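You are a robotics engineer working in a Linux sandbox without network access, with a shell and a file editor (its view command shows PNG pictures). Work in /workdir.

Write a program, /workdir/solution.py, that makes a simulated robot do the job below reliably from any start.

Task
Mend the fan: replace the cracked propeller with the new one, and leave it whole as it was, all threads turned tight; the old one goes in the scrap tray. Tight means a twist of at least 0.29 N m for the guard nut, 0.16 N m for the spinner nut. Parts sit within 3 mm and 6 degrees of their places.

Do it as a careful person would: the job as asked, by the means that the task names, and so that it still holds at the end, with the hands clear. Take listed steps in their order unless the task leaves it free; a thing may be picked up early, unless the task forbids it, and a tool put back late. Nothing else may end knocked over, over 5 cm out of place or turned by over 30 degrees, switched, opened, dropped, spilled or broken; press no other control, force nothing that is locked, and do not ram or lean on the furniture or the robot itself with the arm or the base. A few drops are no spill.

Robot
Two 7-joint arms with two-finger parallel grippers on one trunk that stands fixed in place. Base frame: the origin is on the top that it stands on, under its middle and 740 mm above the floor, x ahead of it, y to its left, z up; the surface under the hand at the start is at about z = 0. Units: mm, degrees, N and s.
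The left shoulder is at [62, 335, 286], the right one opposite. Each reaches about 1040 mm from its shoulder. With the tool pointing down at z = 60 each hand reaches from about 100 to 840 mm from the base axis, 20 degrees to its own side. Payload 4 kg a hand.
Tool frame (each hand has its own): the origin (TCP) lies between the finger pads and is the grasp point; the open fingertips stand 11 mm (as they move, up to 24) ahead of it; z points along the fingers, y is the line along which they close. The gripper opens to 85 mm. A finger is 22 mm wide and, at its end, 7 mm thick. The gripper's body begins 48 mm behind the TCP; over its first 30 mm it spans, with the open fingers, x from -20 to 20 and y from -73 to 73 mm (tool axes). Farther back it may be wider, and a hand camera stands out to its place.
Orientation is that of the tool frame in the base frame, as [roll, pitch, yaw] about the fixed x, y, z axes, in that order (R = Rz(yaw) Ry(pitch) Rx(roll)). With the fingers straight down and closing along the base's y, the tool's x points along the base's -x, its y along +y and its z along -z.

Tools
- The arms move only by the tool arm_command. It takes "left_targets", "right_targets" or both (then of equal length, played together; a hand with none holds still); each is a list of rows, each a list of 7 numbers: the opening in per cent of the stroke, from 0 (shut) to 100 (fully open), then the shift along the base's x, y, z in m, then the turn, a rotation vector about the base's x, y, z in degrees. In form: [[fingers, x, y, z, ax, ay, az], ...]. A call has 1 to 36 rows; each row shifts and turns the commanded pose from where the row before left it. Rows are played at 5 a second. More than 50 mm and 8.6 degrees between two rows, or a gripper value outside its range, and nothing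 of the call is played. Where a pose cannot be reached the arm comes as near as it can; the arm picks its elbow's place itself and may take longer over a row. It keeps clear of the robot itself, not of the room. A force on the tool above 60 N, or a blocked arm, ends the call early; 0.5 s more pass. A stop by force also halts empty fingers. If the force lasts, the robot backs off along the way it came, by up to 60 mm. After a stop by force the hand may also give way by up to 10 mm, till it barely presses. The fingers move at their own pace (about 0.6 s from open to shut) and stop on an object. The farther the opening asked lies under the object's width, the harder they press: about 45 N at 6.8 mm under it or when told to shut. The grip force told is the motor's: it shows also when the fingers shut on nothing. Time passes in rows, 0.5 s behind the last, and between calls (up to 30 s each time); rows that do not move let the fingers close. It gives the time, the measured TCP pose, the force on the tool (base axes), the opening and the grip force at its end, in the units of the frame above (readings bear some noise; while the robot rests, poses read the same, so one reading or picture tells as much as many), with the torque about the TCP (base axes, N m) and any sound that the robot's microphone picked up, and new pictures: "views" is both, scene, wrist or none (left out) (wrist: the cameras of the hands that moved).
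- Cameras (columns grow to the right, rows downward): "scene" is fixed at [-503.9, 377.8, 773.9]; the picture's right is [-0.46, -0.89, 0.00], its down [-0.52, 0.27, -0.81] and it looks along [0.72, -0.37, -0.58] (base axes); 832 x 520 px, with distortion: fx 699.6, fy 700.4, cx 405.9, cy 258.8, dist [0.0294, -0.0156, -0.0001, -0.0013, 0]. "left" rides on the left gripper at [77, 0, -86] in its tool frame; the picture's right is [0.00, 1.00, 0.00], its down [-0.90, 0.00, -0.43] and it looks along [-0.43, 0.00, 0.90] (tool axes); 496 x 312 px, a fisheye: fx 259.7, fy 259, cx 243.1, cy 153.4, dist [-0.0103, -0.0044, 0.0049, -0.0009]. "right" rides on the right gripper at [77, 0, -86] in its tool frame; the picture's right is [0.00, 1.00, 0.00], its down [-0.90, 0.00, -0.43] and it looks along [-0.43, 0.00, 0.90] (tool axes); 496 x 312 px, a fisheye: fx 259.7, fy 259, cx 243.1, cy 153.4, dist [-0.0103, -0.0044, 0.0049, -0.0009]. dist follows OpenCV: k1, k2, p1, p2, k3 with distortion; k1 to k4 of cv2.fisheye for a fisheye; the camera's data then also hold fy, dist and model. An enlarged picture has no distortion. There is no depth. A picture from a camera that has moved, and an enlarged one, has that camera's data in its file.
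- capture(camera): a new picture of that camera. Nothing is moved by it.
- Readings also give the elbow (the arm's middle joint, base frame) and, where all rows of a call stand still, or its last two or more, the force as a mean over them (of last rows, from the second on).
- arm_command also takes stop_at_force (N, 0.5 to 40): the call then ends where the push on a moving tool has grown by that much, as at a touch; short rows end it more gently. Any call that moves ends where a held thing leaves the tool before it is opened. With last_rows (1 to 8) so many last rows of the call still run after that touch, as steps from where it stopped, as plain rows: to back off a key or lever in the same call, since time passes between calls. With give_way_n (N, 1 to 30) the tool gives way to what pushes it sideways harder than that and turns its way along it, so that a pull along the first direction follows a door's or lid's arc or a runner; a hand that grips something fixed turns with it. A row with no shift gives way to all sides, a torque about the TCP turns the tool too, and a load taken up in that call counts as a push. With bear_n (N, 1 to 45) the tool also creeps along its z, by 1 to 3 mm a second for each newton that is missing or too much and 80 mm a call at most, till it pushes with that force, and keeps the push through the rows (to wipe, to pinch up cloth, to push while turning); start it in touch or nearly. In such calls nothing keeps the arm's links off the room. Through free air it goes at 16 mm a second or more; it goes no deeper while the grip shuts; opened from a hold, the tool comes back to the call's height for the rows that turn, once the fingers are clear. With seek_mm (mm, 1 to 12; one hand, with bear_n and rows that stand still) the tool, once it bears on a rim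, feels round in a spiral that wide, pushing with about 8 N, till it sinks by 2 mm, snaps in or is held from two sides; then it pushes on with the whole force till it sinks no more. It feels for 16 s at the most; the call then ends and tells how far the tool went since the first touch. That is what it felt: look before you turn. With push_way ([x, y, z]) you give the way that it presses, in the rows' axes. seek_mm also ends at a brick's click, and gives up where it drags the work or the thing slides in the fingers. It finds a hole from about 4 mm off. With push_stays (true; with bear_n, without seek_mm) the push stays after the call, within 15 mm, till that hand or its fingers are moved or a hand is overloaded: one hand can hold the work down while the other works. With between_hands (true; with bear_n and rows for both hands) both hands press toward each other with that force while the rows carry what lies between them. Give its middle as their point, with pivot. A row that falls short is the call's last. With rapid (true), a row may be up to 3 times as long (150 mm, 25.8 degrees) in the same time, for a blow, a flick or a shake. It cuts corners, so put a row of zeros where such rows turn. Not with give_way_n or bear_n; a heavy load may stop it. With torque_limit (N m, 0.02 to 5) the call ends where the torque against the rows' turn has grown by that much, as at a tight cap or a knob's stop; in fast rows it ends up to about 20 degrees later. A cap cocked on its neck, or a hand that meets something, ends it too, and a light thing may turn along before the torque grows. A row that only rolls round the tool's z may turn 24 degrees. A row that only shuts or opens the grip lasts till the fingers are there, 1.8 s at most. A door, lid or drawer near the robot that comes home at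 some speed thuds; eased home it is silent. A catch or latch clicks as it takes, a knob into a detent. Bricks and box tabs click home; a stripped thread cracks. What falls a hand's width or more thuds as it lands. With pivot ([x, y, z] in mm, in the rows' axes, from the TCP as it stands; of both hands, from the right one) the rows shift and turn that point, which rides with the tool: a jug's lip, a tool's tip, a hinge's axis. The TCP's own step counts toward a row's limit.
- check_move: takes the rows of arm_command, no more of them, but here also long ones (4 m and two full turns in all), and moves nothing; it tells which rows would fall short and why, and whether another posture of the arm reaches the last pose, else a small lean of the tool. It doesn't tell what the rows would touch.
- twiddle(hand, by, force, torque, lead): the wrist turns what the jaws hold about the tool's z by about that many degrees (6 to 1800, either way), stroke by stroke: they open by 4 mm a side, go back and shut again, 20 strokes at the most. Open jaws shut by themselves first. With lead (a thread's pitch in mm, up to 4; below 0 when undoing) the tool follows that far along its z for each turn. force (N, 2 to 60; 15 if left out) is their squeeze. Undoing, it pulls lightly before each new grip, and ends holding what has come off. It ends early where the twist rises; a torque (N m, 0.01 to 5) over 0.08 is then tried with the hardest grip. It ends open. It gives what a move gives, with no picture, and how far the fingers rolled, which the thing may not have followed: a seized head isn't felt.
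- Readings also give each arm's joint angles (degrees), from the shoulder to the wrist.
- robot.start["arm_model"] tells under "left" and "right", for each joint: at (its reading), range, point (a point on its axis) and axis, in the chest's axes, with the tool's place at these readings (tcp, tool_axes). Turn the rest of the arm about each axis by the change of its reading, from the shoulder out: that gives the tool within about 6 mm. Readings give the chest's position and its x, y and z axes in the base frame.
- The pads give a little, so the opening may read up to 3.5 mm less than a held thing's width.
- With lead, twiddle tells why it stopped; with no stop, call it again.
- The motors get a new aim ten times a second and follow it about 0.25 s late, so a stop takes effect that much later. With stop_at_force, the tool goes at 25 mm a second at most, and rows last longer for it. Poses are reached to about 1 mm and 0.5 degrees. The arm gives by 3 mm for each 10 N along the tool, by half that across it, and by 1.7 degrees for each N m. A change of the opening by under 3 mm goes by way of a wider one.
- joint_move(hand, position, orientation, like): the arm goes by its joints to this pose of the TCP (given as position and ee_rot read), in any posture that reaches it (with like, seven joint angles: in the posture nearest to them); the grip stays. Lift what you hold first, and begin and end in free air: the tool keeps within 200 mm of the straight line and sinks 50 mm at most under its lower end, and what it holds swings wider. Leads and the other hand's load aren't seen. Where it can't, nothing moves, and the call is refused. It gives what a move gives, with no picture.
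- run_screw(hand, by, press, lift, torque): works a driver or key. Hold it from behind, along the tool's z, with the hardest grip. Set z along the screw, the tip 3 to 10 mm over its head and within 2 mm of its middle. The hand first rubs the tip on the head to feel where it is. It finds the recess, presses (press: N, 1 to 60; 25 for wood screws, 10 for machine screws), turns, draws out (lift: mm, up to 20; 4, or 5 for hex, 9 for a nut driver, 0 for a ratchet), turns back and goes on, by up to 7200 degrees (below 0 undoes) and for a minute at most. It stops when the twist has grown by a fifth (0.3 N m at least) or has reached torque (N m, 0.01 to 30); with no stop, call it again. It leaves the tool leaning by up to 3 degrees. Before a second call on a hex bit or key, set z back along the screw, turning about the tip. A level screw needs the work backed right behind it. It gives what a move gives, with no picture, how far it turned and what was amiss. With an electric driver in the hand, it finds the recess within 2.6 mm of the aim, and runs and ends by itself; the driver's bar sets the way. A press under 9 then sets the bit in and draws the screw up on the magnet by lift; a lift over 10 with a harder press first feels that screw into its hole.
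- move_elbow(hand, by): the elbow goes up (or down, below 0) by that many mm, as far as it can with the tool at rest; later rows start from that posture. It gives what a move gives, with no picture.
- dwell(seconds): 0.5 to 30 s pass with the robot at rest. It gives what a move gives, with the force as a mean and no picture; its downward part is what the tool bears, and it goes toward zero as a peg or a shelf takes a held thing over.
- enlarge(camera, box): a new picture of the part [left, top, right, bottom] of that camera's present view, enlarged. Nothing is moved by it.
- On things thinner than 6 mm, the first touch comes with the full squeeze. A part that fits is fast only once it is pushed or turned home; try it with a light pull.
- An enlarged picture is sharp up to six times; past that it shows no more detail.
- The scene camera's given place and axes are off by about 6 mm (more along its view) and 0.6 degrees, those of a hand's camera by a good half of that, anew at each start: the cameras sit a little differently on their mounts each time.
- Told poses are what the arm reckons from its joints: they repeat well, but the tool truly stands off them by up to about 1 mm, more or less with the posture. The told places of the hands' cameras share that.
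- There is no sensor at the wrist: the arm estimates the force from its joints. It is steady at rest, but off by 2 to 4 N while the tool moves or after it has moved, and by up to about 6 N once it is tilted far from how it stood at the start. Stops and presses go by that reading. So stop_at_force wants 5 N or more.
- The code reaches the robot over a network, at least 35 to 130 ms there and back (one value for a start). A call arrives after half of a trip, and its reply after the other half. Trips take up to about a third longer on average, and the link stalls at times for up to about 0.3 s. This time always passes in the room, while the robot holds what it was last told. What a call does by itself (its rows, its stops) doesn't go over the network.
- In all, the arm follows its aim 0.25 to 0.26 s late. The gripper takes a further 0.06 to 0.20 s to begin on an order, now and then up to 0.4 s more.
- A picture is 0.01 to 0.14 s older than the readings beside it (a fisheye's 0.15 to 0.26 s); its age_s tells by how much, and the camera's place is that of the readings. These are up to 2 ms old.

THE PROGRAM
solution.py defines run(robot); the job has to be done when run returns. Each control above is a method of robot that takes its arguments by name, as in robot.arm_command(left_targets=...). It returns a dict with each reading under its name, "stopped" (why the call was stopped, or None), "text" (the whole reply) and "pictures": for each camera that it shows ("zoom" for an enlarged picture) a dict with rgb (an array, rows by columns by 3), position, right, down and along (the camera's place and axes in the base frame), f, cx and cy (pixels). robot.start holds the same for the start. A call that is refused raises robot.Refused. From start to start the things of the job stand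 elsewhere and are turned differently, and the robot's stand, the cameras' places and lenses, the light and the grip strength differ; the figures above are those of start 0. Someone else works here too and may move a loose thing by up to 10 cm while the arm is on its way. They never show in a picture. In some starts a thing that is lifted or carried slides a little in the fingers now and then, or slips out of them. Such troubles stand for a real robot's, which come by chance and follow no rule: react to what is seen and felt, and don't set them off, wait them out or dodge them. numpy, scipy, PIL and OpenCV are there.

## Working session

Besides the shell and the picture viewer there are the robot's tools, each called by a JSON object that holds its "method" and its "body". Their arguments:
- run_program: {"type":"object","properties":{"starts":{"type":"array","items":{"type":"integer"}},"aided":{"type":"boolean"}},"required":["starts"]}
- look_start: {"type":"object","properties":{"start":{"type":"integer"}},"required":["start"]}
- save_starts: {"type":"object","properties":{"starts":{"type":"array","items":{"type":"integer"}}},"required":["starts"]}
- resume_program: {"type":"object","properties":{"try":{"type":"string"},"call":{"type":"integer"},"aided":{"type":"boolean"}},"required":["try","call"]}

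Start 0 reads:
time_s: 0.0
left_position: [330.0, 180.6, 422.5]
left_ee_rot: [180.0, 0.0, -179.9]
left_wrist_force: [0.0, 0.0, 0.0]
left_wrist_torque: [0.0, 0.0, 0.0]
left_gripper_width: 85.2
left_finger_force: 0.1
left_joint angles: [22.6, -0.5, -6.1, 85.9, -0.1, 94.6, 151.3]
left_elbow: [58.0, 337.0, 707.0]
right_position: [355.3, -121.8, 390.5]
right_ee_rot: [-179.9, -0.2, -180.0]
right_wrist_force: [0.0, 0.0, 0.0]
right_wrist_torque: [0.0, 0.0, 0.0]
right_gripper_width: 85.2
right_finger_force: 0.0
right_joint angles: [12.1, 8.0, -27.0, 83.5, 3.6, 89.5, 141.1]
right_elbow: [116.1, -323.9, 702.9]
chest position: [0.0, 0.0, 286.0]
chest axes: [[1.0, 0.0004, 0.0], [-0.0004, 1.0, 0.0], [0.0, 0.0, 1.0]]
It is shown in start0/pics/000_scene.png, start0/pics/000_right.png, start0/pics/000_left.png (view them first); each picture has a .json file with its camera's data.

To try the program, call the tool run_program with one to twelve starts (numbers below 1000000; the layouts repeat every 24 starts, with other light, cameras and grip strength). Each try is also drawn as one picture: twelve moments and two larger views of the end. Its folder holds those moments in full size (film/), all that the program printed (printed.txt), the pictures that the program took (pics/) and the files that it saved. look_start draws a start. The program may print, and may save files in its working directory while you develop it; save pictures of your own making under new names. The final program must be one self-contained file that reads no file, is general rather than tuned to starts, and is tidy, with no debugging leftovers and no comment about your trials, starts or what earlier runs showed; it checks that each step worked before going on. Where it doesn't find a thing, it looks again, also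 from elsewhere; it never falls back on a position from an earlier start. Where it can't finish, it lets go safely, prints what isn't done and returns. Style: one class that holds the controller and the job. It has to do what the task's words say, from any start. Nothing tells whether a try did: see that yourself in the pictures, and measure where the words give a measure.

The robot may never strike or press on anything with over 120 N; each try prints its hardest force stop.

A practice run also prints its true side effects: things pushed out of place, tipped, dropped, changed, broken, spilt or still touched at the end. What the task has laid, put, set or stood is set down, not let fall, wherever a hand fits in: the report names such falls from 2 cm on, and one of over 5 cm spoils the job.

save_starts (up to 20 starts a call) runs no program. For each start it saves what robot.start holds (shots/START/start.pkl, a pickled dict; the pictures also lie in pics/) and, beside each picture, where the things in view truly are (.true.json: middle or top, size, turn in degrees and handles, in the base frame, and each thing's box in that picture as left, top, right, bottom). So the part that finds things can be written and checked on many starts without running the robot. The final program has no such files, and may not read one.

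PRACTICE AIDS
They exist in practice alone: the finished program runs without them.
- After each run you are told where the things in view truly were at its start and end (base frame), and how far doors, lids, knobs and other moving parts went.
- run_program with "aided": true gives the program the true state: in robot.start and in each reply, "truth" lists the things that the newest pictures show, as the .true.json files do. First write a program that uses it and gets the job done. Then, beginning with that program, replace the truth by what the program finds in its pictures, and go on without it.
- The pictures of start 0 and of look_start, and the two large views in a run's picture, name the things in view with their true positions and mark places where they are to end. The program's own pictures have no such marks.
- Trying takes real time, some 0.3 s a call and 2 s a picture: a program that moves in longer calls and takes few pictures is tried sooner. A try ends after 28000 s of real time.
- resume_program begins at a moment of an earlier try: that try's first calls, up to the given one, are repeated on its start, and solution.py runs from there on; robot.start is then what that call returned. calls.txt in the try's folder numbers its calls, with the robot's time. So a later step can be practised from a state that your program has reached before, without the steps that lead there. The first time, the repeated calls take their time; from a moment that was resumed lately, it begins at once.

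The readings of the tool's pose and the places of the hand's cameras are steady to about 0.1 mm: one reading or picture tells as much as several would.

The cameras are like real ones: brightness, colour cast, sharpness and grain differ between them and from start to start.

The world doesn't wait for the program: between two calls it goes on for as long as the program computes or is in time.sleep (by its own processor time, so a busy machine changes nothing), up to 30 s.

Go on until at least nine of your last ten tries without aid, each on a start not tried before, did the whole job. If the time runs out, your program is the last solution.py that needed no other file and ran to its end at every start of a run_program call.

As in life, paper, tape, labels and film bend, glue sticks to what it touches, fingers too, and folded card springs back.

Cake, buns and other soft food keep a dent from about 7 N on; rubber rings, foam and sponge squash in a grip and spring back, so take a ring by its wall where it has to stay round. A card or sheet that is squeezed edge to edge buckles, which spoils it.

```bash
cd /workdir; ls -laR . | head -50; cat start0/pics/*.json; nproc; free -g
```

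```text
.:
total 16
drwxr-xr-x  4 agent agent 4096 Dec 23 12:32 .
drwxr-xr-x 22 root  root  4096 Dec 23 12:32 ..
drwxr-xr-x  2 agent agent 4096 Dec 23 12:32 pics
drwxr-xr-x  3 agent agent 4096 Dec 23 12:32 start0

./pics:
total 8
drwxr-xr-x 2 agent agent 4096 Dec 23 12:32 .
drwxr-xr-x 4 agent agent 4096 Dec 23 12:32 ..

./start0:
total 12
drwxr-xr-x 3 agent agent 4096 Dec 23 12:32 .
drwxr-xr-x 4 agent agent 4096 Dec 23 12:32 ..
drwxr-xr-x 2 agent agent 4096 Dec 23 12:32 pics

./start0/pics:
total 1076
drwxr-xr-x 2 agent agent   4096 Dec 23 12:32 .
drwxr-xr-x 3 agent agent   4096 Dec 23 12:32 ..
-rw-r--r-- 1 agent agent    268 Jan  1  1970 000_left.json
-rw-r--r-- 1 agent agent 220361 Jan  1  1970 000_left.png
-rw-r--r-- 1 agent agent    267 Jan  1  1970 000_right.json
-rw-r--r-- 1 agent agent 236971 Jan  1  1970 000_right.png
-rw-r--r-- 1 agent agent    276 Jan  1  1970 000_scene.json
-rw-r--r-- 1 agent agent 620988 Jan  1  1970 000_scene.png
{"position": [253.5, 181.2, 507.9], "right": [-0.0003, 1.0, -0.0001], "down": [0.9031, 0.0003, 0.4294], "along": [0.4294, 0.0, -0.9031], "f": 259.7, "cx": 243.1, "cy": 153.4, "fy": 259.0, "dist": [-0.0103, -0.0044, 0.0049, -0.0009], "model": "fisheye", "age_s": 0.173}{"position": [278.4, -122.4, 477.0], "right": [0.0006, 1.0, -0.0011], "down": [0.9043, 0.0, 0.427], "along": [0.427, -0.0012, -0.9043], "f": 259.7, "cx": 243.1, "cy": 153.4, "fy": 259.0, "dist": [-0.0103, -0.0044, 0.0049, -0.0009], "model": "fisheye", "age_s": 0.201}{"position": [-503.9, 377.8, 773.9], "right": [-0.4578, -0.8891, 0.0], "down": [-0.5151, 0.2652, -0.815], "along": [0.7246, -0.3731, -0.5794], "f": 699.6, "cx": 405.9, "cy": 258.8, "fy": 700.4, "dist": [0.0294, -0.0156, -0.0001, -0.0013, 0], "model": "radial", "age_s": 0.099}2
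               total        used        free      shared  buff/cache   available
Mem:               3           0           3           0           0           3
Swap:              0           0           0
```

View /workdir/start0/pics/000_scene.png

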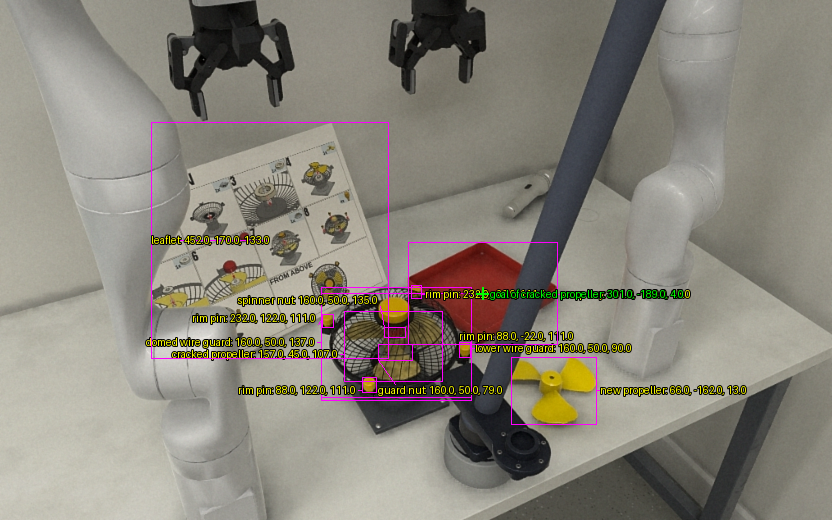

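View /workdir/start0/pics/000_right.png

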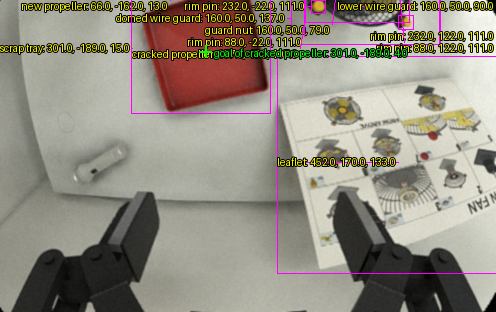

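View /workdir/start0/pics/000_left.png

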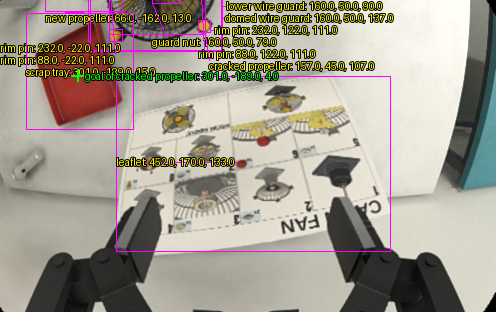

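{"method": "save_starts", "body": {"starts": [0,1,2,3,4,5,6,7,8,9,10,11]}}

```text
shots/0: start.pkl, pics/000_scene.true.json, pics/000_right.true.json, pics/000_left.true.json
shots/1: start.pkl, pics/000_scene.true.json, pics/000_right.true.json, pics/000_left.true.json
shots/2: start.pkl, pics/000_scene.true.json, pics/000_right.true.json, pics/000_left.true.json
shots/3: start.pkl, pics/000_scene.true.json, pics/000_right.true.json, pics/000_left.true.json
shots/4: start.pkl, pics/000_scene.true.json, pics/000_right.true.json, pics/000_left.true.json
shots/5: start.pkl, pics/000_scene.true.json, pics/000_right.true.json, pics/000_left.true.json
shots/6: start.pkl, pics/000_scene.true.json, pics/000_right.true.json, pics/000_left.true.json
shots/7: start.pkl, pics/000_scene.true.json, pics/000_right.true.json, pics/000_left.true.json
shots/8: start.pkl, pics/000_scene.true.json, pics/000_right.true.json, pics/000_left.true.json
shots/9: start.pkl, pics/000_scene.true.json, pics/000_right.true.json, pics/000_left.true.json
shots/10: start.pkl, pics/000_scene.true.json, pics/000_right.true.json, pics/000_left.true.json
shots/11: start.pkl, pics/000_scene.true.json, pics/000_right.true.json, pics/000_left.true.json
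```

{"method": "save_starts", "body": {"starts": [12,13,14,15,16,17,18,19,20,21,22,23]}}

```text
shots/12: start.pkl, pics/000_scene.true.json, pics/000_right.true.json, pics/000_left.true.json
shots/13: start.pkl, pics/000_scene.true.json, pics/000_right.true.json, pics/000_left.true.json
shots/14: start.pkl, pics/000_scene.true.json, pics/000_right.true.json, pics/000_left.true.json
shots/15: start.pkl, pics/000_scene.true.json, pics/000_right.true.json, pics/000_left.true.json
shots/16: start.pkl, pics/000_scene.true.json, pics/000_right.true.json, pics/000_left.true.json
shots/17: start.pkl, pics/000_scene.true.json, pics/000_right.true.json, pics/000_left.true.json
shots/18: start.pkl, pics/000_scene.true.json, pics/000_right.true.json, pics/000_left.true.json
shots/19: start.pkl, pics/000_scene.true.json, pics/000_right.true.json, pics/000_left.true.json
shots/20: start.pkl, pics/000_scene.true.json, pics/000_right.true.json, pics/000_left.true.json
shots/21: start.pkl, pics/000_scene.true.json, pics/000_right.true.json, pics/000_left.true.json
shots/22: start.pkl, pics/000_scene.true.json, pics/000_right.true.json, pics/000_left.true.json
shots/23: start.pkl, pics/000_scene.true.json, pics/000_right.true.json, pics/000_left.true.json
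```

```bash
cd /workdir; ls -R shots/0; cat shots/0/pics/000_scene.true.json; echo; python3 -c "
import pickle
d=pickle.load(open('shots/0/start.pkl','rb'))
for k,v in d.items():
    if k=='pictures':
        for c,p in v.items(): print(c,{a:(b if a!='rgb' else b.shape) for a,b in p.items()})
    else: print(k,':',v)
"; python3 --version; pip list 2>/dev/null
```

```text
shots/0:
pics
start.pkl

shots/0/pics:
000_left.json
000_left.png
000_left.true.json
000_right.json
000_right.png
000_right.true.json
000_scene.json
000_scene.png
000_scene.true.json
{"time_s": 0.0, "things": [{"name": "lower wire guard", "centre": [160.0, 50.0, 90.0], "size": [184.0, 184.0, 40.0], "yaw": -90.0, "tilt": 0, "foot_top_z": [70.0, 110.0], "box": [321, 293, 471, 400]}, {"name": "new propeller", "centre": [66.0, -162.0, 13.0], "size": [134.0, 140.0, 26.0], "yaw": 22.0, "tilt": 0, "foot_top_z": [0.0, 26.0], "box": [511, 357, 596, 424]}, {"name": "domed wire guard", "centre": [160.0, 50.0, 137.0], "size": [184.0, 184.0, 65.0], "yaw": -90.0, "tilt": 0, "foot_top_z": [104.0, 169.0], "box": [321, 287, 471, 397]}, {"name": "guard nut", "centre": [160.0, 50.0, 79.0], "size": [48.0, 46.0, 12.0], "yaw": -90.0, "tilt": 0, "foot_top_z": [73.0, 85.0], "box": [378, 344, 412, 360]}, {"name": "spinner nut", "centre": [160.0, 50.0, 135.0], "size": [30.0, 30.0, 18.0], "yaw": -90.0, "tilt": 0, "foot_top_z": [125.0, 144.0], "box": [384, 327, 405, 337]}, {"name": "rim pin", "centre": [232.0, -22.0, 111.0], "size": [16.0, 16.0, 27.0], "yaw": -90.0, "tilt": 0, "foot_top_z": [97.0, 124.0], "box": [411, 285, 421, 298]}, {"name": "rim pin", "centre": [232.0, 122.0, 111.0], "size": [16.0, 16.0, 27.0], "yaw": -90.0, "tilt": 0, "foot_top_z": [97.0, 124.0], "box": [322, 314, 333, 327]}, {"name": "rim pin", "centre": [88.0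, 122.0, 111.0], "size": [16.0, 16.0, 27.0], "yaw": -90.0, "tilt": 0, "foot_top_z": [97.0, 124.0], "box": [362, 377, 376, 392]}, {"name": "rim pin", "centre": [88.0, -22.0, 111.0], "size": [16.0, 16.0, 27.0], "yaw": -90.0, "tilt": 0, "foot_top_z": [97.0, 124.0], "box": [459, 342, 470, 357]}, {"name": "cracked propeller", "centre": [157.0, 45.0, 107.0], "size": [134.0, 140.0, 26.0], "yaw": -90.0, "tilt": 0, "foot_top_z": [94.0, 120.0], "box": [344, 311, 442, 381]}, {"name": "scrap", "top": [301.0, -189.0, 4.0], "size": [184.0, 184.0], "yaw": -78.0}, {"name": "leaflet", "centre": [452.0, 170.0, 133.0], "size": [420.0, 193.0, 265.0], "yaw": -78.0, "tilt": 0, "foot_top_z": [0.0, 265.0], "box": [151, 122, 388, 358]}, {"name": "scrap tray", "centre": [301.0, -189.0, 15.0], "size": [190.0, 190.0, 30.0], "yaw": -78.0, "tilt": 0, "foot_top_z": [0.0, 30.0], "box": [408, 242, 557, 344]}]}
stopped : None
text : time_s: 0.0
left_position: [330.0, 180.6, 422.5]
left_ee_rot: [180.0, 0.0, -179.9]
left_wrist_force: [0.0, 0.0, 0.0]
left_wrist_torque: [0.0, 0.0, 0.0]
left_gripper_width: 85.2
left_finger_force: 0.1
left_joint angles: [22.6, -0.5, -6.1, 85.9, -0.1, 94.6, 151.3]
left_elbow: [58.0, 337.0, 707.0]
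right_position: [355.3, -121.8, 390.5]
right_ee_rot: [-179.9, -0.2, -180.0]
right_wrist_force: [0.0, 0.0, 0.0]
right_wrist_torque: [0.0, 0.0, 0.0]
right_gripper_width: 85.2
right_finger_force: 0.0
right_joint angles: [12.1, 8.0, -27.0, 83.5, 3.6, 89.5, 141.1]
right_elbow: [116.1, -323.9, 702.9]
chest position: [0.0, 0.0, 286.0]
chest axes: [[1.0, 0.0004, 0.0], [-0.0004, 1.0, 0.0], [0.0, 0.0, 1.0]]
time_s : 0.0
left_position : [330.0, 180.6, 422.5]
left_ee_rot : [180.0, 0.0, -179.9]
left_wrist_force : [0.0, 0.0, 0.0]
left_wrist_torque : [0.0, 0.0, 0.0]
left_gripper_width : 85.2
left_finger_force : 0.1
left_joint angles : [22.6, -0.5, -6.1, 85.9, -0.1, 94.6, 151.3]
left_elbow : [58.0, 337.0, 707.0]
right_position : [355.3, -121.8, 390.5]
right_ee_rot : [-179.9, -0.2, -180.0]
right_wrist_force : [0.0, 0.0, 0.0]
right_wrist_torque : [0.0, 0.0, 0.0]
right_gripper_width : 85.2
right_finger_force : 0.0
right_joint angles : [12.1, 8.0, -27.0, 83.5, 3.6, 89.5, 141.1]
right_elbow : [116.1, -323.9, 702.9]
chest position : [0.0, 0.0, 286.0]
chest axes : [[1.0, 0.0004, 0.0], [-0.0004, 1.0, 0.0], [0.0, 0.0, 1.0]]
scene {'position': array([-503.9,  377.8,  773.9]), 'right': array([-0.4578, -0.8891,  0.    ]), 'down': array([-0.5151,  0.2652, -0.815 ]), 'along': array([ 0.7246, -0.3731, -0.5794]), 'f': 699.6, 'cx': 405.9, 'cy': 258.8, 'fy': 700.4, 'dist': array([ 0.0294, -0.0156, -0.0001, -0.0013,  0.    ]), 'model': 'radial', 'age_s': 0.099, 'rgb': (520, 832, 3)}
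right {'position': array([ 278.4, -122.4,  477. ]), 'right': array([ 6.0e-04,  1.0e+00, -1.1e-03]), 'down': array([0.9043, 0.    , 0.427 ]), 'along': array([ 0.427 , -0.0012, -0.9043]), 'f': 259.7, 'cx': 243.1, 'cy': 153.4, 'fy': 259.0, 'dist': array([-0.0103, -0.0044,  0.0049, -0.0009]), 'model': 'fisheye', 'age_s': 0.201, 'rgb': (312, 496, 3)}
left {'position': array([253.5, 181.2, 507.9]), 'right': array([-3.e-04,  1.e+00, -1.e-04]), 'down': array([9.031e-01, 3.000e-04, 4.294e-01]), 'along': array([ 0.4294,  0.    , -0.9031]), 'f': 259.7, 'cx': 243.1, 'cy': 153.4, 'fy': 259.0, 'dist': array([-0.0103, -0.0044,  0.0049, -0.0009]), 'model': 'fisheye', 'age_s': 0.173, 'rgb': (312, 496, 3)}
arm_model : {'left': {'at': [22.57, -0.47, -6.07, 85.86, -0.07, 94.6, 151.32], 'range': [[-175.0, 175.0], [-126.0, 126.0], [-175.0, 175.0], [2.0, 145.0], [-175.0, 175.0], [-117.0, 117.0], [-175.0, 175.0]], 'point': [[60.0, 330.0, -128.3], [62.1, 335.0, 0.0], [62.9, 341.5, 210.4], [58.3, 336.6, 420.8], [237.6, 231.4, 437.5], [330.2, 180.6, 446.0], [330.0, 180.4, 278.5]], 'axis': [[0.0, 0.0, -1.0], [0.3838, 0.9234, 0.0], [-0.0075, 0.0031, 1.0], [0.4793, 0.8776, 0.0009], [0.8748, -0.4778, 0.0802], [0.4794, 0.8776, -0.0004], [-0.0001, -0.0003, -1.0]], 'slides': [False, False, False, False, False, False, False], 'tcp': [330.0, 180.3, 136.5], 'tool_axes': [[-1.0, -0.0006, 0.0001], [-0.0006, 1.0, -0.0003], [-0.0001, -0.0003, -1.0]]}, 'right': {'at': [12.1, 8.0, -27.0, 83.48, 3.57, 89.54, 141.07], 'range': [[-175.0, 175.0], [-126.0, 126.0], [-175.0, 175.0], [2.0, 145.0], [-175.0, 175.0], [-117.0, 117.0], [-175.0, 175.0]], 'point': [[60.0, -330.0, -128.3], [61.1, -335.3, 0.0], [91.1, -335.3, 208.4], [115.8, -324.3, 417.1], [273.9, -188.4, 415.3], [356.2, -121.7, 414.1], [355.7, -121.7, 246.7]],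 'axis': [[0.0, 0.0, 1.0], [-0.2097, 0.9778, 0.0], [-0.1362, -0.0292, -0.9903], [-0.6264, 0.777, 0.0632], [-0.778, -0.6281, 0.0108], [-0.6281, 0.7781, 0.0009], [0.0028, 0.0011, 1.0]], 'slides': [False, False, False, False, False, False, False], 'tcp': [355.3, -121.9, 104.6], 'tool_axes': [[-1.0, 0.0003, 0.0028], [0.0003, 1.0, -0.0011], [-0.0028, -0.0011, -1.0]]}}
Python 3.13.15
```

```bash
cd /workdir; python3 -c "
import json,pickle
for s in range(24):
    T={}
    for c in ['scene','left','right']:
        for t in json.load(open(f'shots/{s}/pics/000_{c}.true.json'))['things']:
            T.setdefault(t['name'],t)
    d=pickle.load(open(f'shots/{s}/start.pkl','rb'))
    print(s,'L',d['left_position'],'R',d['right_position'],'cam',d['pictures']['scene']['position'], d['chest position'], d['arm_model']['left']['point'][1])
    for n,t in T.items():
        print('    ',n,t.get('centre',t.get('top')),t['size'],t['yaw'],t.get('foot_top_z'))
"
python3 -c "
import cv2,scipy,numpy;print(cv2.__version__,scipy.__version__,numpy.__version__)
try:
    import matplotlib; print('mpl')
except Exception as e: print(e)
try:
    import mujoco; print('mj')
except Exception as e: print(e)
"
```

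```text
0 L [330.0, 180.6, 422.5] R [355.3, -121.8, 390.5] cam [-503.9  377.8  773.9] [0.0, 0.0, 286.0] [62.1, 335.0, 0.0]
     lower wire guard [160.0, 50.0, 90.0] [184.0, 184.0, 40.0] -90.0 [70.0, 110.0]
     new propeller [66.0, -162.0, 13.0] [134.0, 140.0, 26.0] 22.0 [0.0, 26.0]
     domed wire guard [160.0, 50.0, 137.0] [184.0, 184.0, 65.0] -90.0 [104.0, 169.0]
     guard nut [160.0, 50.0, 79.0] [48.0, 46.0, 12.0] -90.0 [73.0, 85.0]
     spinner nut [160.0, 50.0, 135.0] [30.0, 30.0, 18.0] -90.0 [125.0, 144.0]
     rim pin [232.0, -22.0, 111.0] [16.0, 16.0, 27.0] -90.0 [97.0, 124.0]
     cracked propeller [157.0, 45.0, 107.0] [134.0, 140.0, 26.0] -90.0 [94.0, 120.0]
     scrap [301.0, -189.0, 4.0] [184.0, 184.0] -78.0 None
     leaflet [452.0, 170.0, 133.0] [420.0, 193.0, 265.0] -78.0 [0.0, 265.0]
     scrap tray [301.0, -189.0, 15.0] [190.0, 190.0, 30.0] -78.0 [0.0, 30.0]
1 L [436.8, 142.3, 346.0] R [339.8, -161.8, 404.7] cam [-619.   670.  1062.3] [0.1, -0.0, 285.7] [60.4, 335.4, 0.0]
     lower wire guard [160.0, 50.0, 90.0] [184.0, 184.0, 40.0] -90.0 [70.0, 110.0]
     new propeller [109.0, -158.0, 13.0] [134.0, 140.0, 26.0] -149.0 [0.0, 26.0]
     domed wire guard [160.0, 50.0, 137.0] [184.0, 184.0, 65.0] -90.0 [104.0, 169.0]
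     guard nut [160.0, 50.0, 79.0] [48.0, 46.0, 12.0] -90.0 [73.0, 85.0]
     spinner nut [160.0, 50.0, 135.0] [30.0, 30.0, 18.0] -90.0 [125.0, 144.0]
     rim pin [232.0, -22.0, 111.0] [16.0, 16.0, 27.0] -90.0 [97.0, 124.0]
     cracked propeller [157.0, 45.0, 107.0] [134.0, 140.0, 26.0] -90.0 [94.0, 120.0]
     scrap [356.0, -193.0, 4.0] [184.0, 184.0] -80.0 None
     leaflet [413.0, 228.0, 133.0] [420.0, 193.0, 265.0] -80.0 [0.0, 265.0]
     scrap tray [356.0, -193.0, 15.0] [190.0, 190.0, 30.0] -80.0 [0.0, 30.0]
2 L [351.2, 133.8, 423.3] R [406.3, -215.9, 372.1] cam [-122.9  -49.7 1178.3] [0.0, -0.1, 285.8] [62.5, 334.8, 0.0]
     lower wire guard [160.0, 50.0, 90.0] [184.0, 184.0, 40.0] -90.0 [70.0, 110.0]
     new propeller [18.0, -167.0, 13.0] [134.0, 140.0, 26.0] -14.0 [0.0, 26.0]
     domed wire guard [160.0, 50.0, 137.0] [184.0, 184.0, 65.0] -90.0 [104.0, 169.0]
     guard nut [160.0, 50.0, 79.0] [48.0, 46.0, 12.0] -90.0 [73.0, 85.0]
     spinner nut [160.0, 50.0, 135.0] [30.0, 30.0, 18.0] -90.0 [125.0, 144.0]
     rim pin [232.0, -22.0, 111.0] [16.0, 16.0, 27.0] -90.0 [97.0, 124.0]
     cracked propeller [157.0, 45.0, 107.0] [134.0, 140.0, 26.0] -90.0 [94.0, 120.0]
     scrap [244.0, -281.0, 4.0] [184.0, 184.0] -66.0 None
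     leaflet [438.0, 297.0, 133.0] [420.0, 193.0, 265.0] -82.0 [0.0, 265.0]
     scrap tray [244.0, -281.0, 15.0] [190.0, 190.0, 30.0] -66.0 [0.0, 30.0]
     torch [530.0, -450.0, 22.0] [167.0, 44.0, 44.0] -65.0 [0.0, 44.0]
3 L [349.0, 140.7, 392.2] R [345.7, -148.2, 433.0] cam [-364.4 -335.5  945.7] [-0.0, -0.2, 285.8] [61.0, 335.3, 0.0]
     lower wire guard [160.0, 50.0, 90.0] [184.0, 184.0, 40.0] -90.0 [70.0, 110.0]
     new propeller [26.0, -172.0, 13.0] [134.0, 140.0, 26.0] 55.0 [0.0, 26.0]
     domed wire guard [160.0, 50.0, 137.0] [184.0, 184.0, 65.0] -90.0 [104.0, 169.0]
     guard nut [160.0, 50.0, 79.0] [48.0, 46.0, 12.0] -90.0 [73.0, 85.0]
     spinner nut [160.0, 50.0, 135.0] [30.0, 30.0, 18.0] -90.0 [125.0, 144.0]
     rim pin [232.0, -22.0, 111.0] [16.0, 16.0, 27.0] -90.0 [97.0, 124.0]
     cracked propeller [157.0, 45.0, 107.0] [134.0, 140.0, 26.0] -90.0 [94.0, 120.0]
     scrap [338.0, -136.0, 4.0] [184.0, 184.0] -60.0 None
     leaflet [442.0, 373.0, 133.0] [420.0, 193.0, 265.0] -101.0 [0.0, 265.0]
     scrap tray [338.0, -136.0, 15.0] [190.0, 190.0, 30.0] -60.0 [0.0, 30.0]
4 L [349.7, 138.8, 414.5] R [347.4, -143.9, 409.3] cam [-169.7 -525.4  933.2] [-0.2, -0.1, 286.0] [61.0, 335.3, 0.0]
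     lower wire guard [160.0, 50.0, 90.0] [184.0, 184.0, 40.0] -90.0 [70.0, 110.0]
     new propeller [50.0, -190.0, 13.0] [134.0, 140.0, 26.0] 102.0 [0.0, 26.0]
     domed wire guard [160.0, 50.0, 137.0] [184.0, 184.0, 65.0] -90.0 [104.0, 169.0]
     guard nut [160.0, 50.0, 79.0] [48.0, 46.0, 12.0] -90.0 [73.0, 85.0]
     spinner nut [160.0, 50.0, 135.0] [30.0, 30.0, 18.0] -90.0 [125.0, 144.0]
     rim pin [232.0, -22.0, 111.0] [16.0, 16.0, 27.0] -90.0 [97.0, 124.0]
     cracked propeller [157.0, 45.0, 107.0] [134.0, 140.0, 26.0] -90.0 [94.0, 120.0]
     scrap [287.0, -172.0, 4.0] [184.0, 184.0] -61.0 None
     leaflet [492.0, 298.0, 133.0] [420.0, 193.0, 265.0] -92.0 [0.0, 265.0]
     scrap tray [287.0, -172.0, 15.0] [190.0, 190.0, 30.0] -61.0 [0.0, 30.0]
5 L [337.2, 166.7, 438.2] R [353.9, -127.3, 397.2] cam [-439.7 -489.7  766.1] [-0.2, -0.1, 285.9] [61.3, 335.2, 0.0]
     lower wire guard [160.0, 50.0, 90.0] [184.0, 184.0, 40.0] -90.0 [70.0, 110.0]
     new propeller [45.0, -189.0, 13.0] [134.0, 140.0, 26.0] 180.0 [0.0, 26.0]
     domed wire guard [160.0, 50.0, 137.0] [184.0, 184.0, 65.0] -90.0 [104.0, 169.0]
     guard nut [160.0, 50.0, 79.0] [48.0, 46.0, 12.0] -90.0 [73.0, 85.0]
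     spinner nut [160.0, 50.0, 135.0] [30.0, 30.0, 18.0] -90.0 [125.0, 144.0]
     rim pin [232.0, -22.0, 111.0] [16.0, 16.0, 27.0] -90.0 [97.0, 124.0]
     cracked propeller [157.0, 45.0, 107.0] [134.0, 140.0, 26.0] -90.0 [94.0, 120.0]
     scrap [350.0, -179.0, 4.0] [184.0, 184.0] -70.0 None
     leaflet [464.0, 233.0, 133.0] [420.0, 193.0, 265.0] -103.0 [0.0, 265.0]
     scrap tray [350.0, -179.0, 15.0] [190.0, 190.0, 30.0] -70.0 [0.0, 30.0]
6 L [376.2, -9.2, 454.1] R [349.6, -527.5, 430.2] cam [-165.8  683.6 1088.2] [0.1, 0.1, 285.8] [64.0, 333.6, 0.0]
     lower wire guard [160.0, -150.0, 90.0] [184.0, 184.0, 40.0] -90.0 [70.0, 110.0]
     new propeller [51.0, -520.0, 13.0] [134.0, 140.0, 26.0] 23.0 [0.0, 26.0]
     domed wire guard [160.0, -150.0, 137.0] [184.0, 184.0, 65.0] -90.0 [104.0, 169.0]
     guard nut [160.0, -150.0, 79.0] [48.0, 46.0, 12.0] -90.0 [73.0, 85.0]
     spinner nut [160.0, -150.0, 135.0] [30.0, 30.0, 18.0] -90.0 [125.0, 144.0]
     rim pin [232.0, -222.0, 111.0] [16.0, 16.0, 27.0] -90.0 [97.0, 124.0]
     cracked propeller [157.0, -155.0, 107.0] [134.0, 140.0, 26.0] -90.0 [94.0, 120.0]
     scrap [345.0, -422.0, 4.0] [184.0, 184.0] -63.0 None
     leaflet [428.0, -18.0, 133.0] [420.0, 193.0, 265.0] -102.0 [0.0, 265.0]
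     scrap tray [345.0, -422.0, 15.0] [190.0, 190.0, 30.0] -63.0 [0.0, 30.0]
7 L [453.1, -77.8, 324.4] R [350.1, -415.4, 441.9] cam [-900.   491.2  430.7] [0.1, 0.0, 286.0] [63.8, 333.8, 0.0]
     lower wire guard [160.0, -150.0, 90.0] [184.0, 184.0, 40.0] -90.0 [70.0, 110.0]
     new propeller [45.0, -524.0, 13.0] [134.0, 140.0, 26.0] 136.0 [0.0, 26.0]
     thrust washer [160.0, -150.0, 123.0] [22.0, 21.0, 5.0] -90.0 [120.0, 125.0]
     domed wire guard [160.0, -150.0, 137.0] [184.0, 184.0, 65.0] -90.0 [104.0, 169.0]
     guard nut [160.0, -150.0, 79.0] [48.0, 46.0, 12.0] -90.0 [73.0, 85.0]
     spinner nut [160.0, -150.0, 135.0] [30.0, 30.0, 18.0] -90.0 [125.0, 144.0]
     rim pin [232.0, -222.0, 111.0] [16.0, 16.0, 27.0] -90.0 [97.0, 124.0]
     cracked propeller [157.0, -155.0, 107.0] [134.0, 140.0, 26.0] -90.0 [94.0, 120.0]
     scrap [261.0, -354.0, 4.0] [184.0, 184.0] -93.0 None
     leaflet [472.0, 61.0, 133.0] [420.0, 193.0, 265.0] -78.0 [0.0, 265.0]
     scrap tray [261.0, -354.0, 15.0] [190.0, 190.0, 30.0] -93.0 [0.0, 30.0]
8 L [337.4, 166.8, 418.5] R [342.5, -156.8, 422.6] cam [-369.4 -354.2  998.3] [-0.2, -0.2, 285.6] [61.9, 335.0, 0.0]
     lower wire guard [160.0, 50.0, 90.0] [184.0, 184.0, 40.0] -90.0 [70.0, 110.0]
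     new propeller [67.0, -187.0, 13.0] [134.0, 140.0, 26.0] 102.0 [0.0, 26.0]
     domed wire guard [160.0, 50.0, 137.0] [184.0, 184.0, 65.0] -90.0 [104.0, 169.0]
     guard nut [160.0, 50.0, 79.0] [48.0, 46.0, 12.0] -90.0 [73.0, 85.0]
     spinner nut [160.0, 50.0, 135.0] [30.0, 30.0, 18.0] -90.0 [125.0, 144.0]
     rim pin [232.0, -22.0, 111.0] [16.0, 16.0, 27.0] -90.0 [97.0, 124.0]
     cracked propeller [157.0, 45.0, 107.0] [134.0, 140.0, 26.0] -90.0 [94.0, 120.0]
     scrap [294.0, -220.0, 4.0] [184.0, 184.0] -117.0 None
     leaflet [460.0, 372.0, 133.0] [420.0, 193.0, 265.0] -95.0 [0.0, 265.0]
     scrap tray [294.0, -220.0, 15.0] [190.0, 190.0, 30.0] -117.0 [0.0, 30.0]
9 L [372.0, -57.8, 454.1] R [343.5, -524.6, 365.5] cam [-869.  2289.9 1139.3] [0.2, 0.1, 285.7] [64.2, 333.4, 0.0]
     lower wire guard [160.0, -50.0, 90.0] [184.0, 184.0, 40.0] -90.0 [70.0, 110.0]
     new propeller [-16.0, -164.0, 13.0] [134.0, 140.0, 26.0] 5.0 [0.0, 26.0]
     thrust washer [160.0, -50.0, 123.0] [22.0, 21.0, 5.0] -90.0 [120.0, 125.0]
     domed wire guard [160.0, -50.0, 137.0] [184.0, 184.0, 65.0] -90.0 [104.0, 169.0]
     guard nut [160.0, -50.0, 79.0] [48.0, 46.0, 12.0] -90.0 [73.0, 85.0]
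     spinner nut [160.0, -50.0, 135.0] [30.0, 30.0, 18.0] -90.0 [125.0, 144.0]
     rim pin [232.0, -122.0, 111.0] [16.0, 16.0, 27.0] -90.0 [97.0, 124.0]
     cracked propeller [157.0, -55.0, 107.0] [134.0, 140.0, 26.0] -90.0 [94.0, 120.0]
     scrap [309.0, -333.0, 4.0] [184.0, 184.0] -118.0 None
     torch [530.0, -550.0, 22.0] [167.0, 44.0, 44.0] -65.0 [0.0, 44.0]
     leaflet [475.0, 64.0, 133.0] [420.0, 193.0, 265.0] -99.0 [0.0, 265.0]
     scrap tray [309.0, -333.0, 15.0] [190.0, 190.0, 30.0] -118.0 [0.0, 30.0]
10 L [375.3, 503.0, 424.1] R [459.5, 18.3, 380.4] cam [-401.5  711.4  856.1] [0.1, -0.0, 285.7] [59.2, 335.3, 0.0]
     lower wire guard [160.0, 150.0, 90.0] [184.0, 184.0, 40.0] -90.0 [70.0, 110.0]
     new propeller [54.0, -158.0, 13.0] [134.0, 140.0, 26.0] 100.0 [0.0, 26.0]
     domed wire guard [160.0, 150.0, 137.0] [184.0, 184.0, 65.0] -90.0 [104.0, 169.0]
     guard nut [160.0, 150.0, 79.0] [48.0, 46.0, 12.0] -90.0 [73.0, 85.0]
     spinner nut [160.0, 150.0, 135.0] [30.0, 30.0, 18.0] -90.0 [125.0, 144.0]
     rim pin [232.0, 78.0, 111.0] [16.0, 16.0, 27.0] -90.0 [97.0, 124.0]
     cracked propeller [157.0, 145.0, 107.0] [134.0, 140.0, 26.0] -90.0 [94.0, 120.0]
     scrap [281.0, -162.0, 4.0] [184.0, 184.0] -78.0 None
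     leaflet [417.0, 476.0, 133.0] [420.0, 193.0, 265.0] -81.0 [0.0, 265.0]
11 L [340.1, 160.2, 371.1] R [361.8, -102.6, 444.7] cam [-474.9  519.9 1292.3] [-0.1, 0.1, 285.7] [61.3, 335.2, 0.0]
     lower wire guard [160.0, 50.0, 90.0] [184.0, 184.0, 40.0] -90.0 [70.0, 110.0]
     new propeller [107.0, -166.0, 13.0] [134.0, 140.0, 26.0] -95.0 [0.0, 26.0]
     domed wire guard [160.0, 50.0, 137.0] [184.0, 184.0, 65.0] -90.0 [104.0, 169.0]
     guard nut [160.0, 50.0, 79.0] [48.0, 46.0, 12.0] -90.0 [73.0, 85.0]
     rim pin [232.0, -22.0, 111.0] [16.0, 16.0, 27.0] -90.0 [97.0, 124.0]
     cracked propeller [157.0, 45.0, 107.0] [134.0, 140.0, 26.0] -90.0 [94.0, 120.0]
     scrap [336.0, -173.0, 4.0] [184.0, 184.0] -76.0 None
     leaflet [431.0, 273.0, 133.0] [420.0, 193.0, 265.0] -83.0 [0.0, 265.0]
     scrap tray [336.0, -173.0, 15.0] [190.0, 190.0, 30.0] -76.0 [0.0, 30.0]
12 L [373.1, -47.6, 454.0] R [319.1, -439.8, 446.8] cam [-393.7  294.4  806.8] [-0.1, 0.1, 285.9] [64.3, 333.3, 0.0]
     lower wire guard [160.0, -150.0, 90.0] [184.0, 184.0, 40.0] -90.0 [70.0, 110.0]
     new propeller [81.0, -533.0, 13.0] [134.0, 140.0, 26.0] 81.0 [0.0, 26.0]
     domed wire guard [160.0, -150.0, 137.0] [184.0, 184.0, 65.0] -90.0 [104.0, 169.0]
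     guard nut [160.0, -150.0, 79.0] [48.0, 46.0, 12.0] -90.0 [73.0, 85.0]
     spinner nut [160.0, -150.0, 135.0] [30.0, 30.0, 18.0] -90.0 [125.0, 144.0]
     rim pin [232.0, -222.0, 111.0] [16.0, 16.0, 27.0] -90.0 [97.0, 124.0]
     cracked propeller [157.0, -155.0, 107.0] [134.0, 140.0, 26.0] -90.0 [94.0, 120.0]
     scrap [315.0, -412.0, 4.0] [184.0, 184.0] -114.0 None
     leaflet [469.0, 47.0, 133.0] [420.0, 193.0, 265.0] -80.0 [0.0, 265.0]
     scrap tray [315.0, -412.0, 15.0] [190.0, 190.0, 30.0] -114.0 [0.0, 30.0]
13 L [373.7, -43.4, 454.1] R [362.5, -405.2, 437.0] cam [-234.3  472.6  965. ] [-0.1, 0.2, 285.8] [63.8, 333.8, 0.0]
     lower wire guard [160.0, -150.0, 90.0] [184.0, 184.0, 40.0] -90.0 [70.0, 110.0]
     new propeller [-12.0, -175.0, 13.0] [134.0, 140.0, 26.0] -122.0 [0.0, 26.0]
     domed wire guard [160.0, -150.0, 137.0] [184.0, 184.0, 65.0] -90.0 [104.0, 169.0]
     guard nut [160.0, -150.0, 79.0] [48.0, 46.0, 12.0] -90.0 [73.0, 85.0]
     spinner nut [160.0, -150.0, 135.0] [30.0, 30.0, 18.0] -90.0 [125.0, 144.0]
     rim pin [232.0, -222.0, 111.0] [16.0, 16.0, 27.0] -90.0 [97.0, 124.0]
     cracked propeller [157.0, -155.0, 107.0] [134.0, 140.0, 26.0] -90.0 [94.0, 120.0]
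     scrap [238.0, -338.0, 4.0] [184.0, 184.0] -82.0 None
     leaflet [455.0, 185.0, 133.0] [420.0, 193.0, 265.0] -101.0 [0.0, 265.0]
14 L [347.7, 144.7, 402.5] R [345.9, -147.2, 406.0] cam [-111.9  -32.3  794.5] [-0.1, -0.0, 285.7] [60.6, 335.3, 0.0]
     lower wire guard [160.0, 50.0, 90.0] [184.0, 184.0, 40.0] -90.0 [70.0, 110.0]
     new propeller [20.0, -169.0, 13.0] [134.0, 140.0, 26.0] -168.0 [0.0, 26.0]
     domed wire guard [160.0, 50.0, 137.0] [184.0, 184.0, 65.0] -90.0 [104.0, 169.0]
     guard nut [160.0, 50.0, 79.0] [48.0, 46.0, 12.0] -90.0 [73.0, 85.0]
     rim pin [232.0, -22.0, 111.0] [16.0, 16.0, 27.0] -90.0 [97.0, 124.0]
     cracked propeller [157.0, 45.0, 107.0] [134.0, 140.0, 26.0] -90.0 [94.0, 120.0]
     scrap [248.0, -204.0, 4.0] [184.0, 184.0] -108.0 None
     leaflet [440.0, 354.0, 133.0] [420.0, 193.0, 265.0] -111.0 [0.0, 265.0]
     scrap tray [248.0, -204.0, 15.0] [190.0, 190.0, 30.0] -108.0 [0.0, 30.0]
15 L [375.2, -30.5, 444.7] R [352.1, -413.1, 451.2] cam [-126.7  284.9  938.7] [0.2, 0.1, 285.8] [63.8, 333.8, 0.0]
     lower wire guard [160.0, -150.0, 90.0] [184.0, 184.0, 40.0] -90.0 [70.0, 110.0]
     new propeller [78.0, -533.0, 13.0] [134.0, 140.0, 26.0] -177.0 [0.0, 26.0]
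     domed wire guard [160.0, -150.0, 137.0] [184.0, 184.0, 65.0] -90.0 [104.0, 169.0]
     guard nut [160.0, -150.0, 79.0] [48.0, 46.0, 12.0] -90.0 [73.0, 85.0]
     rim pin [232.0, -222.0, 111.0] [16.0, 16.0, 27.0] -90.0 [97.0, 124.0]
     cracked propeller [157.0, -155.0, 107.0] [134.0, 140.0, 26.0] -90.0 [94.0, 120.0]
     scrap [284.0, -436.0, 4.0] [184.0, 184.0] -89.0 None
     leaflet [435.0, -55.0, 133.0] [420.0, 193.0, 265.0] -97.0 [0.0, 265.0]
16 L [435.2, 477.9, 400.7] R [374.6, 36.4, 324.2] cam [-180.5  245.1 1127. ] [-0.1, 0.1, 285.7] [62.5, 334.8, 0.0]
     lower wire guard [160.0, 150.0, 90.0] [184.0, 184.0, 40.0] -90.0 [70.0, 110.0]
     new propeller [-9.0, -162.0, 13.0] [134.0, 140.0, 26.0] -137.0 [0.0, 26.0]
     domed wire guard [160.0, 150.0, 137.0] [184.0, 184.0, 65.0] -90.0 [104.0, 169.0]
     guard nut [160.0, 150.0, 79.0] [48.0, 46.0, 12.0] -90.0 [73.0, 85.0]
     spinner nut [160.0, 150.0, 135.0] [30.0, 30.0, 18.0] -90.0 [125.0, 144.0]
     rim pin [232.0, 78.0, 111.0] [16.0, 16.0, 27.0] -90.0 [97.0, 124.0]
     cracked propeller [157.0, 145.0, 107.0] [134.0, 140.0, 26.0] -90.0 [94.0, 120.0]
     scrap [217.0, -98.0, 4.0] [184.0, 184.0] -95.0 None
     leaflet [454.0, 375.0, 133.0] [420.0, 193.0, 265.0] -103.0 [0.0, 265.0]
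     scrap tray [217.0, -98.0, 15.0] [190.0, 190.0, 30.0] -95.0 [0.0, 30.0]
17 L [343.5, 463.4, 424.8] R [371.1, 59.0, 387.4] cam [-273.3 -330.3  955.8] [0.0, 0.0, 285.7] [57.7, 334.9, 0.0]
     lower wire guard [160.0, 150.0, 90.0] [184.0, 184.0, 40.0] -90.0 [70.0, 110.0]
     new propeller [78.0, -164.0, 13.0] [134.0, 140.0, 26.0] -44.0 [0.0, 26.0]
     domed wire guard [160.0, 150.0, 137.0] [184.0, 184.0, 65.0] -90.0 [104.0, 169.0]
     guard nut [160.0, 150.0, 79.0] [48.0, 46.0, 12.0] -90.0 [73.0, 85.0]
     spinner nut [160.0, 150.0, 135.0] [30.0, 30.0, 18.0] -90.0 [125.0, 144.0]
     rim pin [232.0, 78.0, 111.0] [16.0, 16.0, 27.0] -90.0 [97.0, 124.0]
     cracked propeller [157.0, 145.0, 107.0] [134.0, 140.0, 26.0] -90.0 [94.0, 120.0]
     scrap [349.0, -67.0, 4.0] [184.0, 184.0] -90.0 None
     leaflet [478.0, 413.0, 133.0] [420.0, 193.0, 265.0] -92.0 [0.0, 265.0]
     scrap tray [349.0, -67.0, 15.0] [190.0, 190.0, 30.0] -90.0 [0.0, 30.0]
18 L [355.9, 121.5, 394.1] R [410.9, -207.9, 390.7] cam [-219.3 -522.3  882. ] [-0.1, -0.0, 285.6] [61.0, 335.3, 0.0]
     lower wire guard [160.0, 50.0, 90.0] [184.0, 184.0, 40.0] -90.0 [70.0, 110.0]
     new propeller [29.0, -155.0, 13.0] [134.0, 140.0, 26.0] 105.0 [0.0, 26.0]
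     domed wire guard [160.0, 50.0, 137.0] [184.0, 184.0, 65.0] -90.0 [104.0, 169.0]
     guard nut [160.0, 50.0, 79.0] [48.0, 46.0, 12.0] -90.0 [73.0, 85.0]
     spinner nut [160.0, 50.0, 135.0] [30.0, 30.0, 18.0] -90.0 [125.0, 144.0]
     rim pin [232.0, -22.0, 111.0] [16.0, 16.0, 27.0] -90.0 [97.0, 124.0]
     cracked propeller [157.0, 45.0, 107.0] [134.0, 140.0, 26.0] -90.0 [94.0, 120.0]
     scrap [232.0, -233.0, 4.0] [184.0, 184.0] -89.0 None
     leaflet [402.0, 302.0, 133.0] [420.0, 193.0, 265.0] -87.0 [0.0, 265.0]
     scrap tray [232.0, -233.0, 15.0] [190.0, 190.0, 30.0] -89.0 [0.0, 30.0]
19 L [369.1, -74.9, 324.4] R [369.1, -559.1, 388.6] cam [-226.1 -153.8 1183.6] [0.1, -0.0, 285.8] [64.2, 333.4, 0.0]
     lower wire guard [160.0, -150.0, 90.0] [184.0, 184.0, 40.0] -90.0 [70.0, 110.0]
     new propeller [138.0, -557.0, 13.0] [134.0, 140.0, 26.0] -80.0 [0.0, 26.0]
     domed wire guard [160.0, -150.0, 137.0] [184.0, 184.0, 65.0] -90.0 [104.0, 169.0]
     guard nut [160.0, -150.0, 79.0] [48.0, 46.0, 12.0] -90.0 [73.0, 85.0]
     spinner nut [160.0, -150.0, 135.0] [30.0, 30.0, 18.0] -90.0 [125.0, 144.0]
     rim pin [232.0, -222.0, 111.0] [16.0, 16.0, 27.0] -90.0 [97.0, 124.0]
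     cracked propeller [157.0, -155.0, 107.0] [134.0, 140.0, 26.0] -90.0 [94.0, 120.0]
     scrap [241.0, -321.0, 4.0] [184.0, 184.0] -70.0 None
     leaflet [399.0, 194.0, 133.0] [420.0, 193.0, 265.0] -90.0 [0.0, 265.0]
     torch [530.0, -650.0, 22.0] [167.0, 44.0, 44.0] -65.0 [0.0, 44.0]
     scrap tray [241.0, -321.0, 15.0] [190.0, 190.0, 30.0] -70.0 [0.0, 30.0]
20 L [362.1, 100.9, 359.3] R [399.6, -227.9, 376.5] cam [-360.1  301.6  966.2] [0.1, 0.0, 285.9] [61.8, 335.1, 0.0]
     lower wire guard [160.0, 50.0, 90.0] [184.0, 184.0, 40.0] -90.0 [70.0, 110.0]
     new propeller [11.0, -156.0, 13.0] [134.0, 140.0, 26.0] 116.0 [0.0, 26.0]
     domed wire guard [160.0, 50.0, 137.0] [184.0, 184.0, 65.0] -90.0 [104.0, 169.0]
     guard nut [160.0, 50.0, 79.0] [48.0, 46.0, 12.0] -90.0 [73.0, 85.0]
     spinner nut [160.0, 50.0, 135.0] [30.0, 30.0, 18.0] -90.0 [125.0, 144.0]
     rim pin [232.0, -22.0, 111.0] [16.0, 16.0, 27.0] -90.0 [97.0, 124.0]
     cracked propeller [157.0, 45.0, 107.0] [134.0, 140.0, 26.0] -90.0 [94.0, 120.0]
     scrap [285.0, -270.0, 4.0] [184.0, 184.0] -71.0 None
     leaflet [466.0, 181.0, 133.0] [420.0, 193.0, 265.0] -76.0 [0.0, 265.0]
     scrap tray [285.0, -270.0, 15.0] [190.0, 190.0, 30.0] -71.0 [0.0, 30.0]
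     torch [530.0, -450.0, 22.0] [167.0, 44.0, 44.0] -65.0 [0.0, 44.0]
21 L [452.6, 80.9, 361.1] R [343.3, -305.7, 371.5] cam [  957.4 -2159.2   850.8] [0.1, 0.0, 285.9] [61.9, 335.0, 0.0]
     lower wire guard [190.0, -100.0, 90.0] [184.0, 184.0, 40.0] 90.0 [70.0, 110.0]
     new propeller [367.0, -159.0, 13.0] [134.0, 140.0, 26.0] -75.0 [0.0, 26.0]
     domed wire guard [190.0, -100.0, 137.0] [184.0, 184.0, 65.0] 90.0 [104.0, 169.0]
     guard nut [190.0, -100.0, 79.0] [48.0, 46.0, 12.0] 90.0 [73.0, 85.0]
     spinner nut [190.0, -100.0, 135.0] [30.0, 30.0, 18.0] 90.0 [125.0, 144.0]
     rim pin [118.0, -28.0, 111.0] [16.0, 16.0, 27.0] 90.0 [97.0, 124.0]
     cracked propeller [193.0, -95.0, 107.0] [134.0, 140.0, 26.0] 90.0 [94.0, 120.0]
     scrap [197.0, 125.0, 4.0] [184.0, 184.0] 67.0 None
     scrap tray [197.0, 125.0, 15.0] [190.0, 190.0, 30.0] 67.0 [0.0, 30.0]
22 L [413.1, 452.8, 346.5] R [459.3, -13.7, 363.0] cam [-212.2 -383.4  975.5] [0.1, 0.1, 285.9] [60.4, 335.4, 0.0]
     lower wire guard [160.0, 150.0, 90.0] [184.0, 184.0, 40.0] -90.0 [70.0, 110.0]
     new propeller [83.0, -177.0, 13.0] [134.0, 140.0, 26.0] 106.0 [0.0, 26.0]
     thrust washer [160.0, 150.0, 123.0] [22.0, 21.0, 5.0] -90.0 [120.0, 125.0]
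     domed wire guard [160.0, 150.0, 137.0] [184.0, 184.0, 65.0] -90.0 [104.0, 169.0]
     guard nut [160.0, 150.0, 79.0] [48.0, 46.0, 12.0] -90.0 [73.0, 85.0]
     spinner nut [160.0, 150.0, 135.0] [30.0, 30.0, 18.0] -90.0 [125.0, 144.0]
     rim pin [232.0, 78.0, 111.0] [16.0, 16.0, 27.0] -90.0 [97.0, 124.0]
     cracked propeller [157.0, 145.0, 107.0] [134.0, 140.0, 26.0] -90.0 [94.0, 120.0]
     scrap [313.0, -155.0, 4.0] [184.0, 184.0] -105.0 None
     leaflet [393.0, 247.0, 133.0] [420.0, 193.0, 265.0] -82.0 [0.0, 265.0]
     scrap tray [313.0, -155.0, 15.0] [190.0, 190.0, 30.0] -105.0 [0.0, 30.0]
23 L [404.8, 218.8, 357.2] R [351.5, -132.4, 444.1] cam [-283.8 -614.   673.9] [-0.1, 0.0, 286.0] [58.6, 335.2, 0.0]
     lower wire guard [160.0, 50.0, 90.0] [184.0, 184.0, 40.0] -90.0 [70.0, 110.0]
     new propeller [16.0, -168.0, 13.0] [134.0, 140.0, 26.0] 19.0 [0.0, 26.0]
     domed wire guard [160.0, 50.0, 137.0] [184.0, 184.0, 65.0] -90.0 [104.0, 169.0]
     guard nut [160.0, 50.0, 79.0] [48.0, 46.0, 12.0] -90.0 [73.0, 85.0]
     spinner nut [160.0, 50.0, 135.0] [30.0, 30.0, 18.0] -90.0 [125.0, 144.0]
     rim pin [232.0, -22.0, 111.0] [16.0, 16.0, 27.0] -90.0 [97.0, 124.0]
     cracked propeller [157.0, 45.0, 107.0] [134.0, 140.0, 26.0] -90.0 [94.0, 120.0]
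     scrap [237.0, -134.0, 4.0] [184.0, 184.0] -80.0 None
     leaflet [473.0, 213.0, 133.0] [420.0, 193.0, 265.0] -96.0 [0.0, 265.0]
4.12.0 1.16.1 2.3.5
No module named 'matplotlib'
mj
```

```bash
cd /workdir; mkdir -p v; python3 -c "
import pickle,cv2,numpy as np
ims=[pickle.load(open(f'shots/{s}/start.pkl','rb'))['pictures']['scene']['rgb'][:,:,::-1] for s in range(24)]
for k in range(4):
    a=ims[6*k:6*k+6]
    cv2.imwrite(f'v/sc{k}.png',np.vstack([np.hstack(a[0:2]),np.hstack(a[2:4]),np.hstack(a[4:6])]))
"
```

```text
(no output)
```

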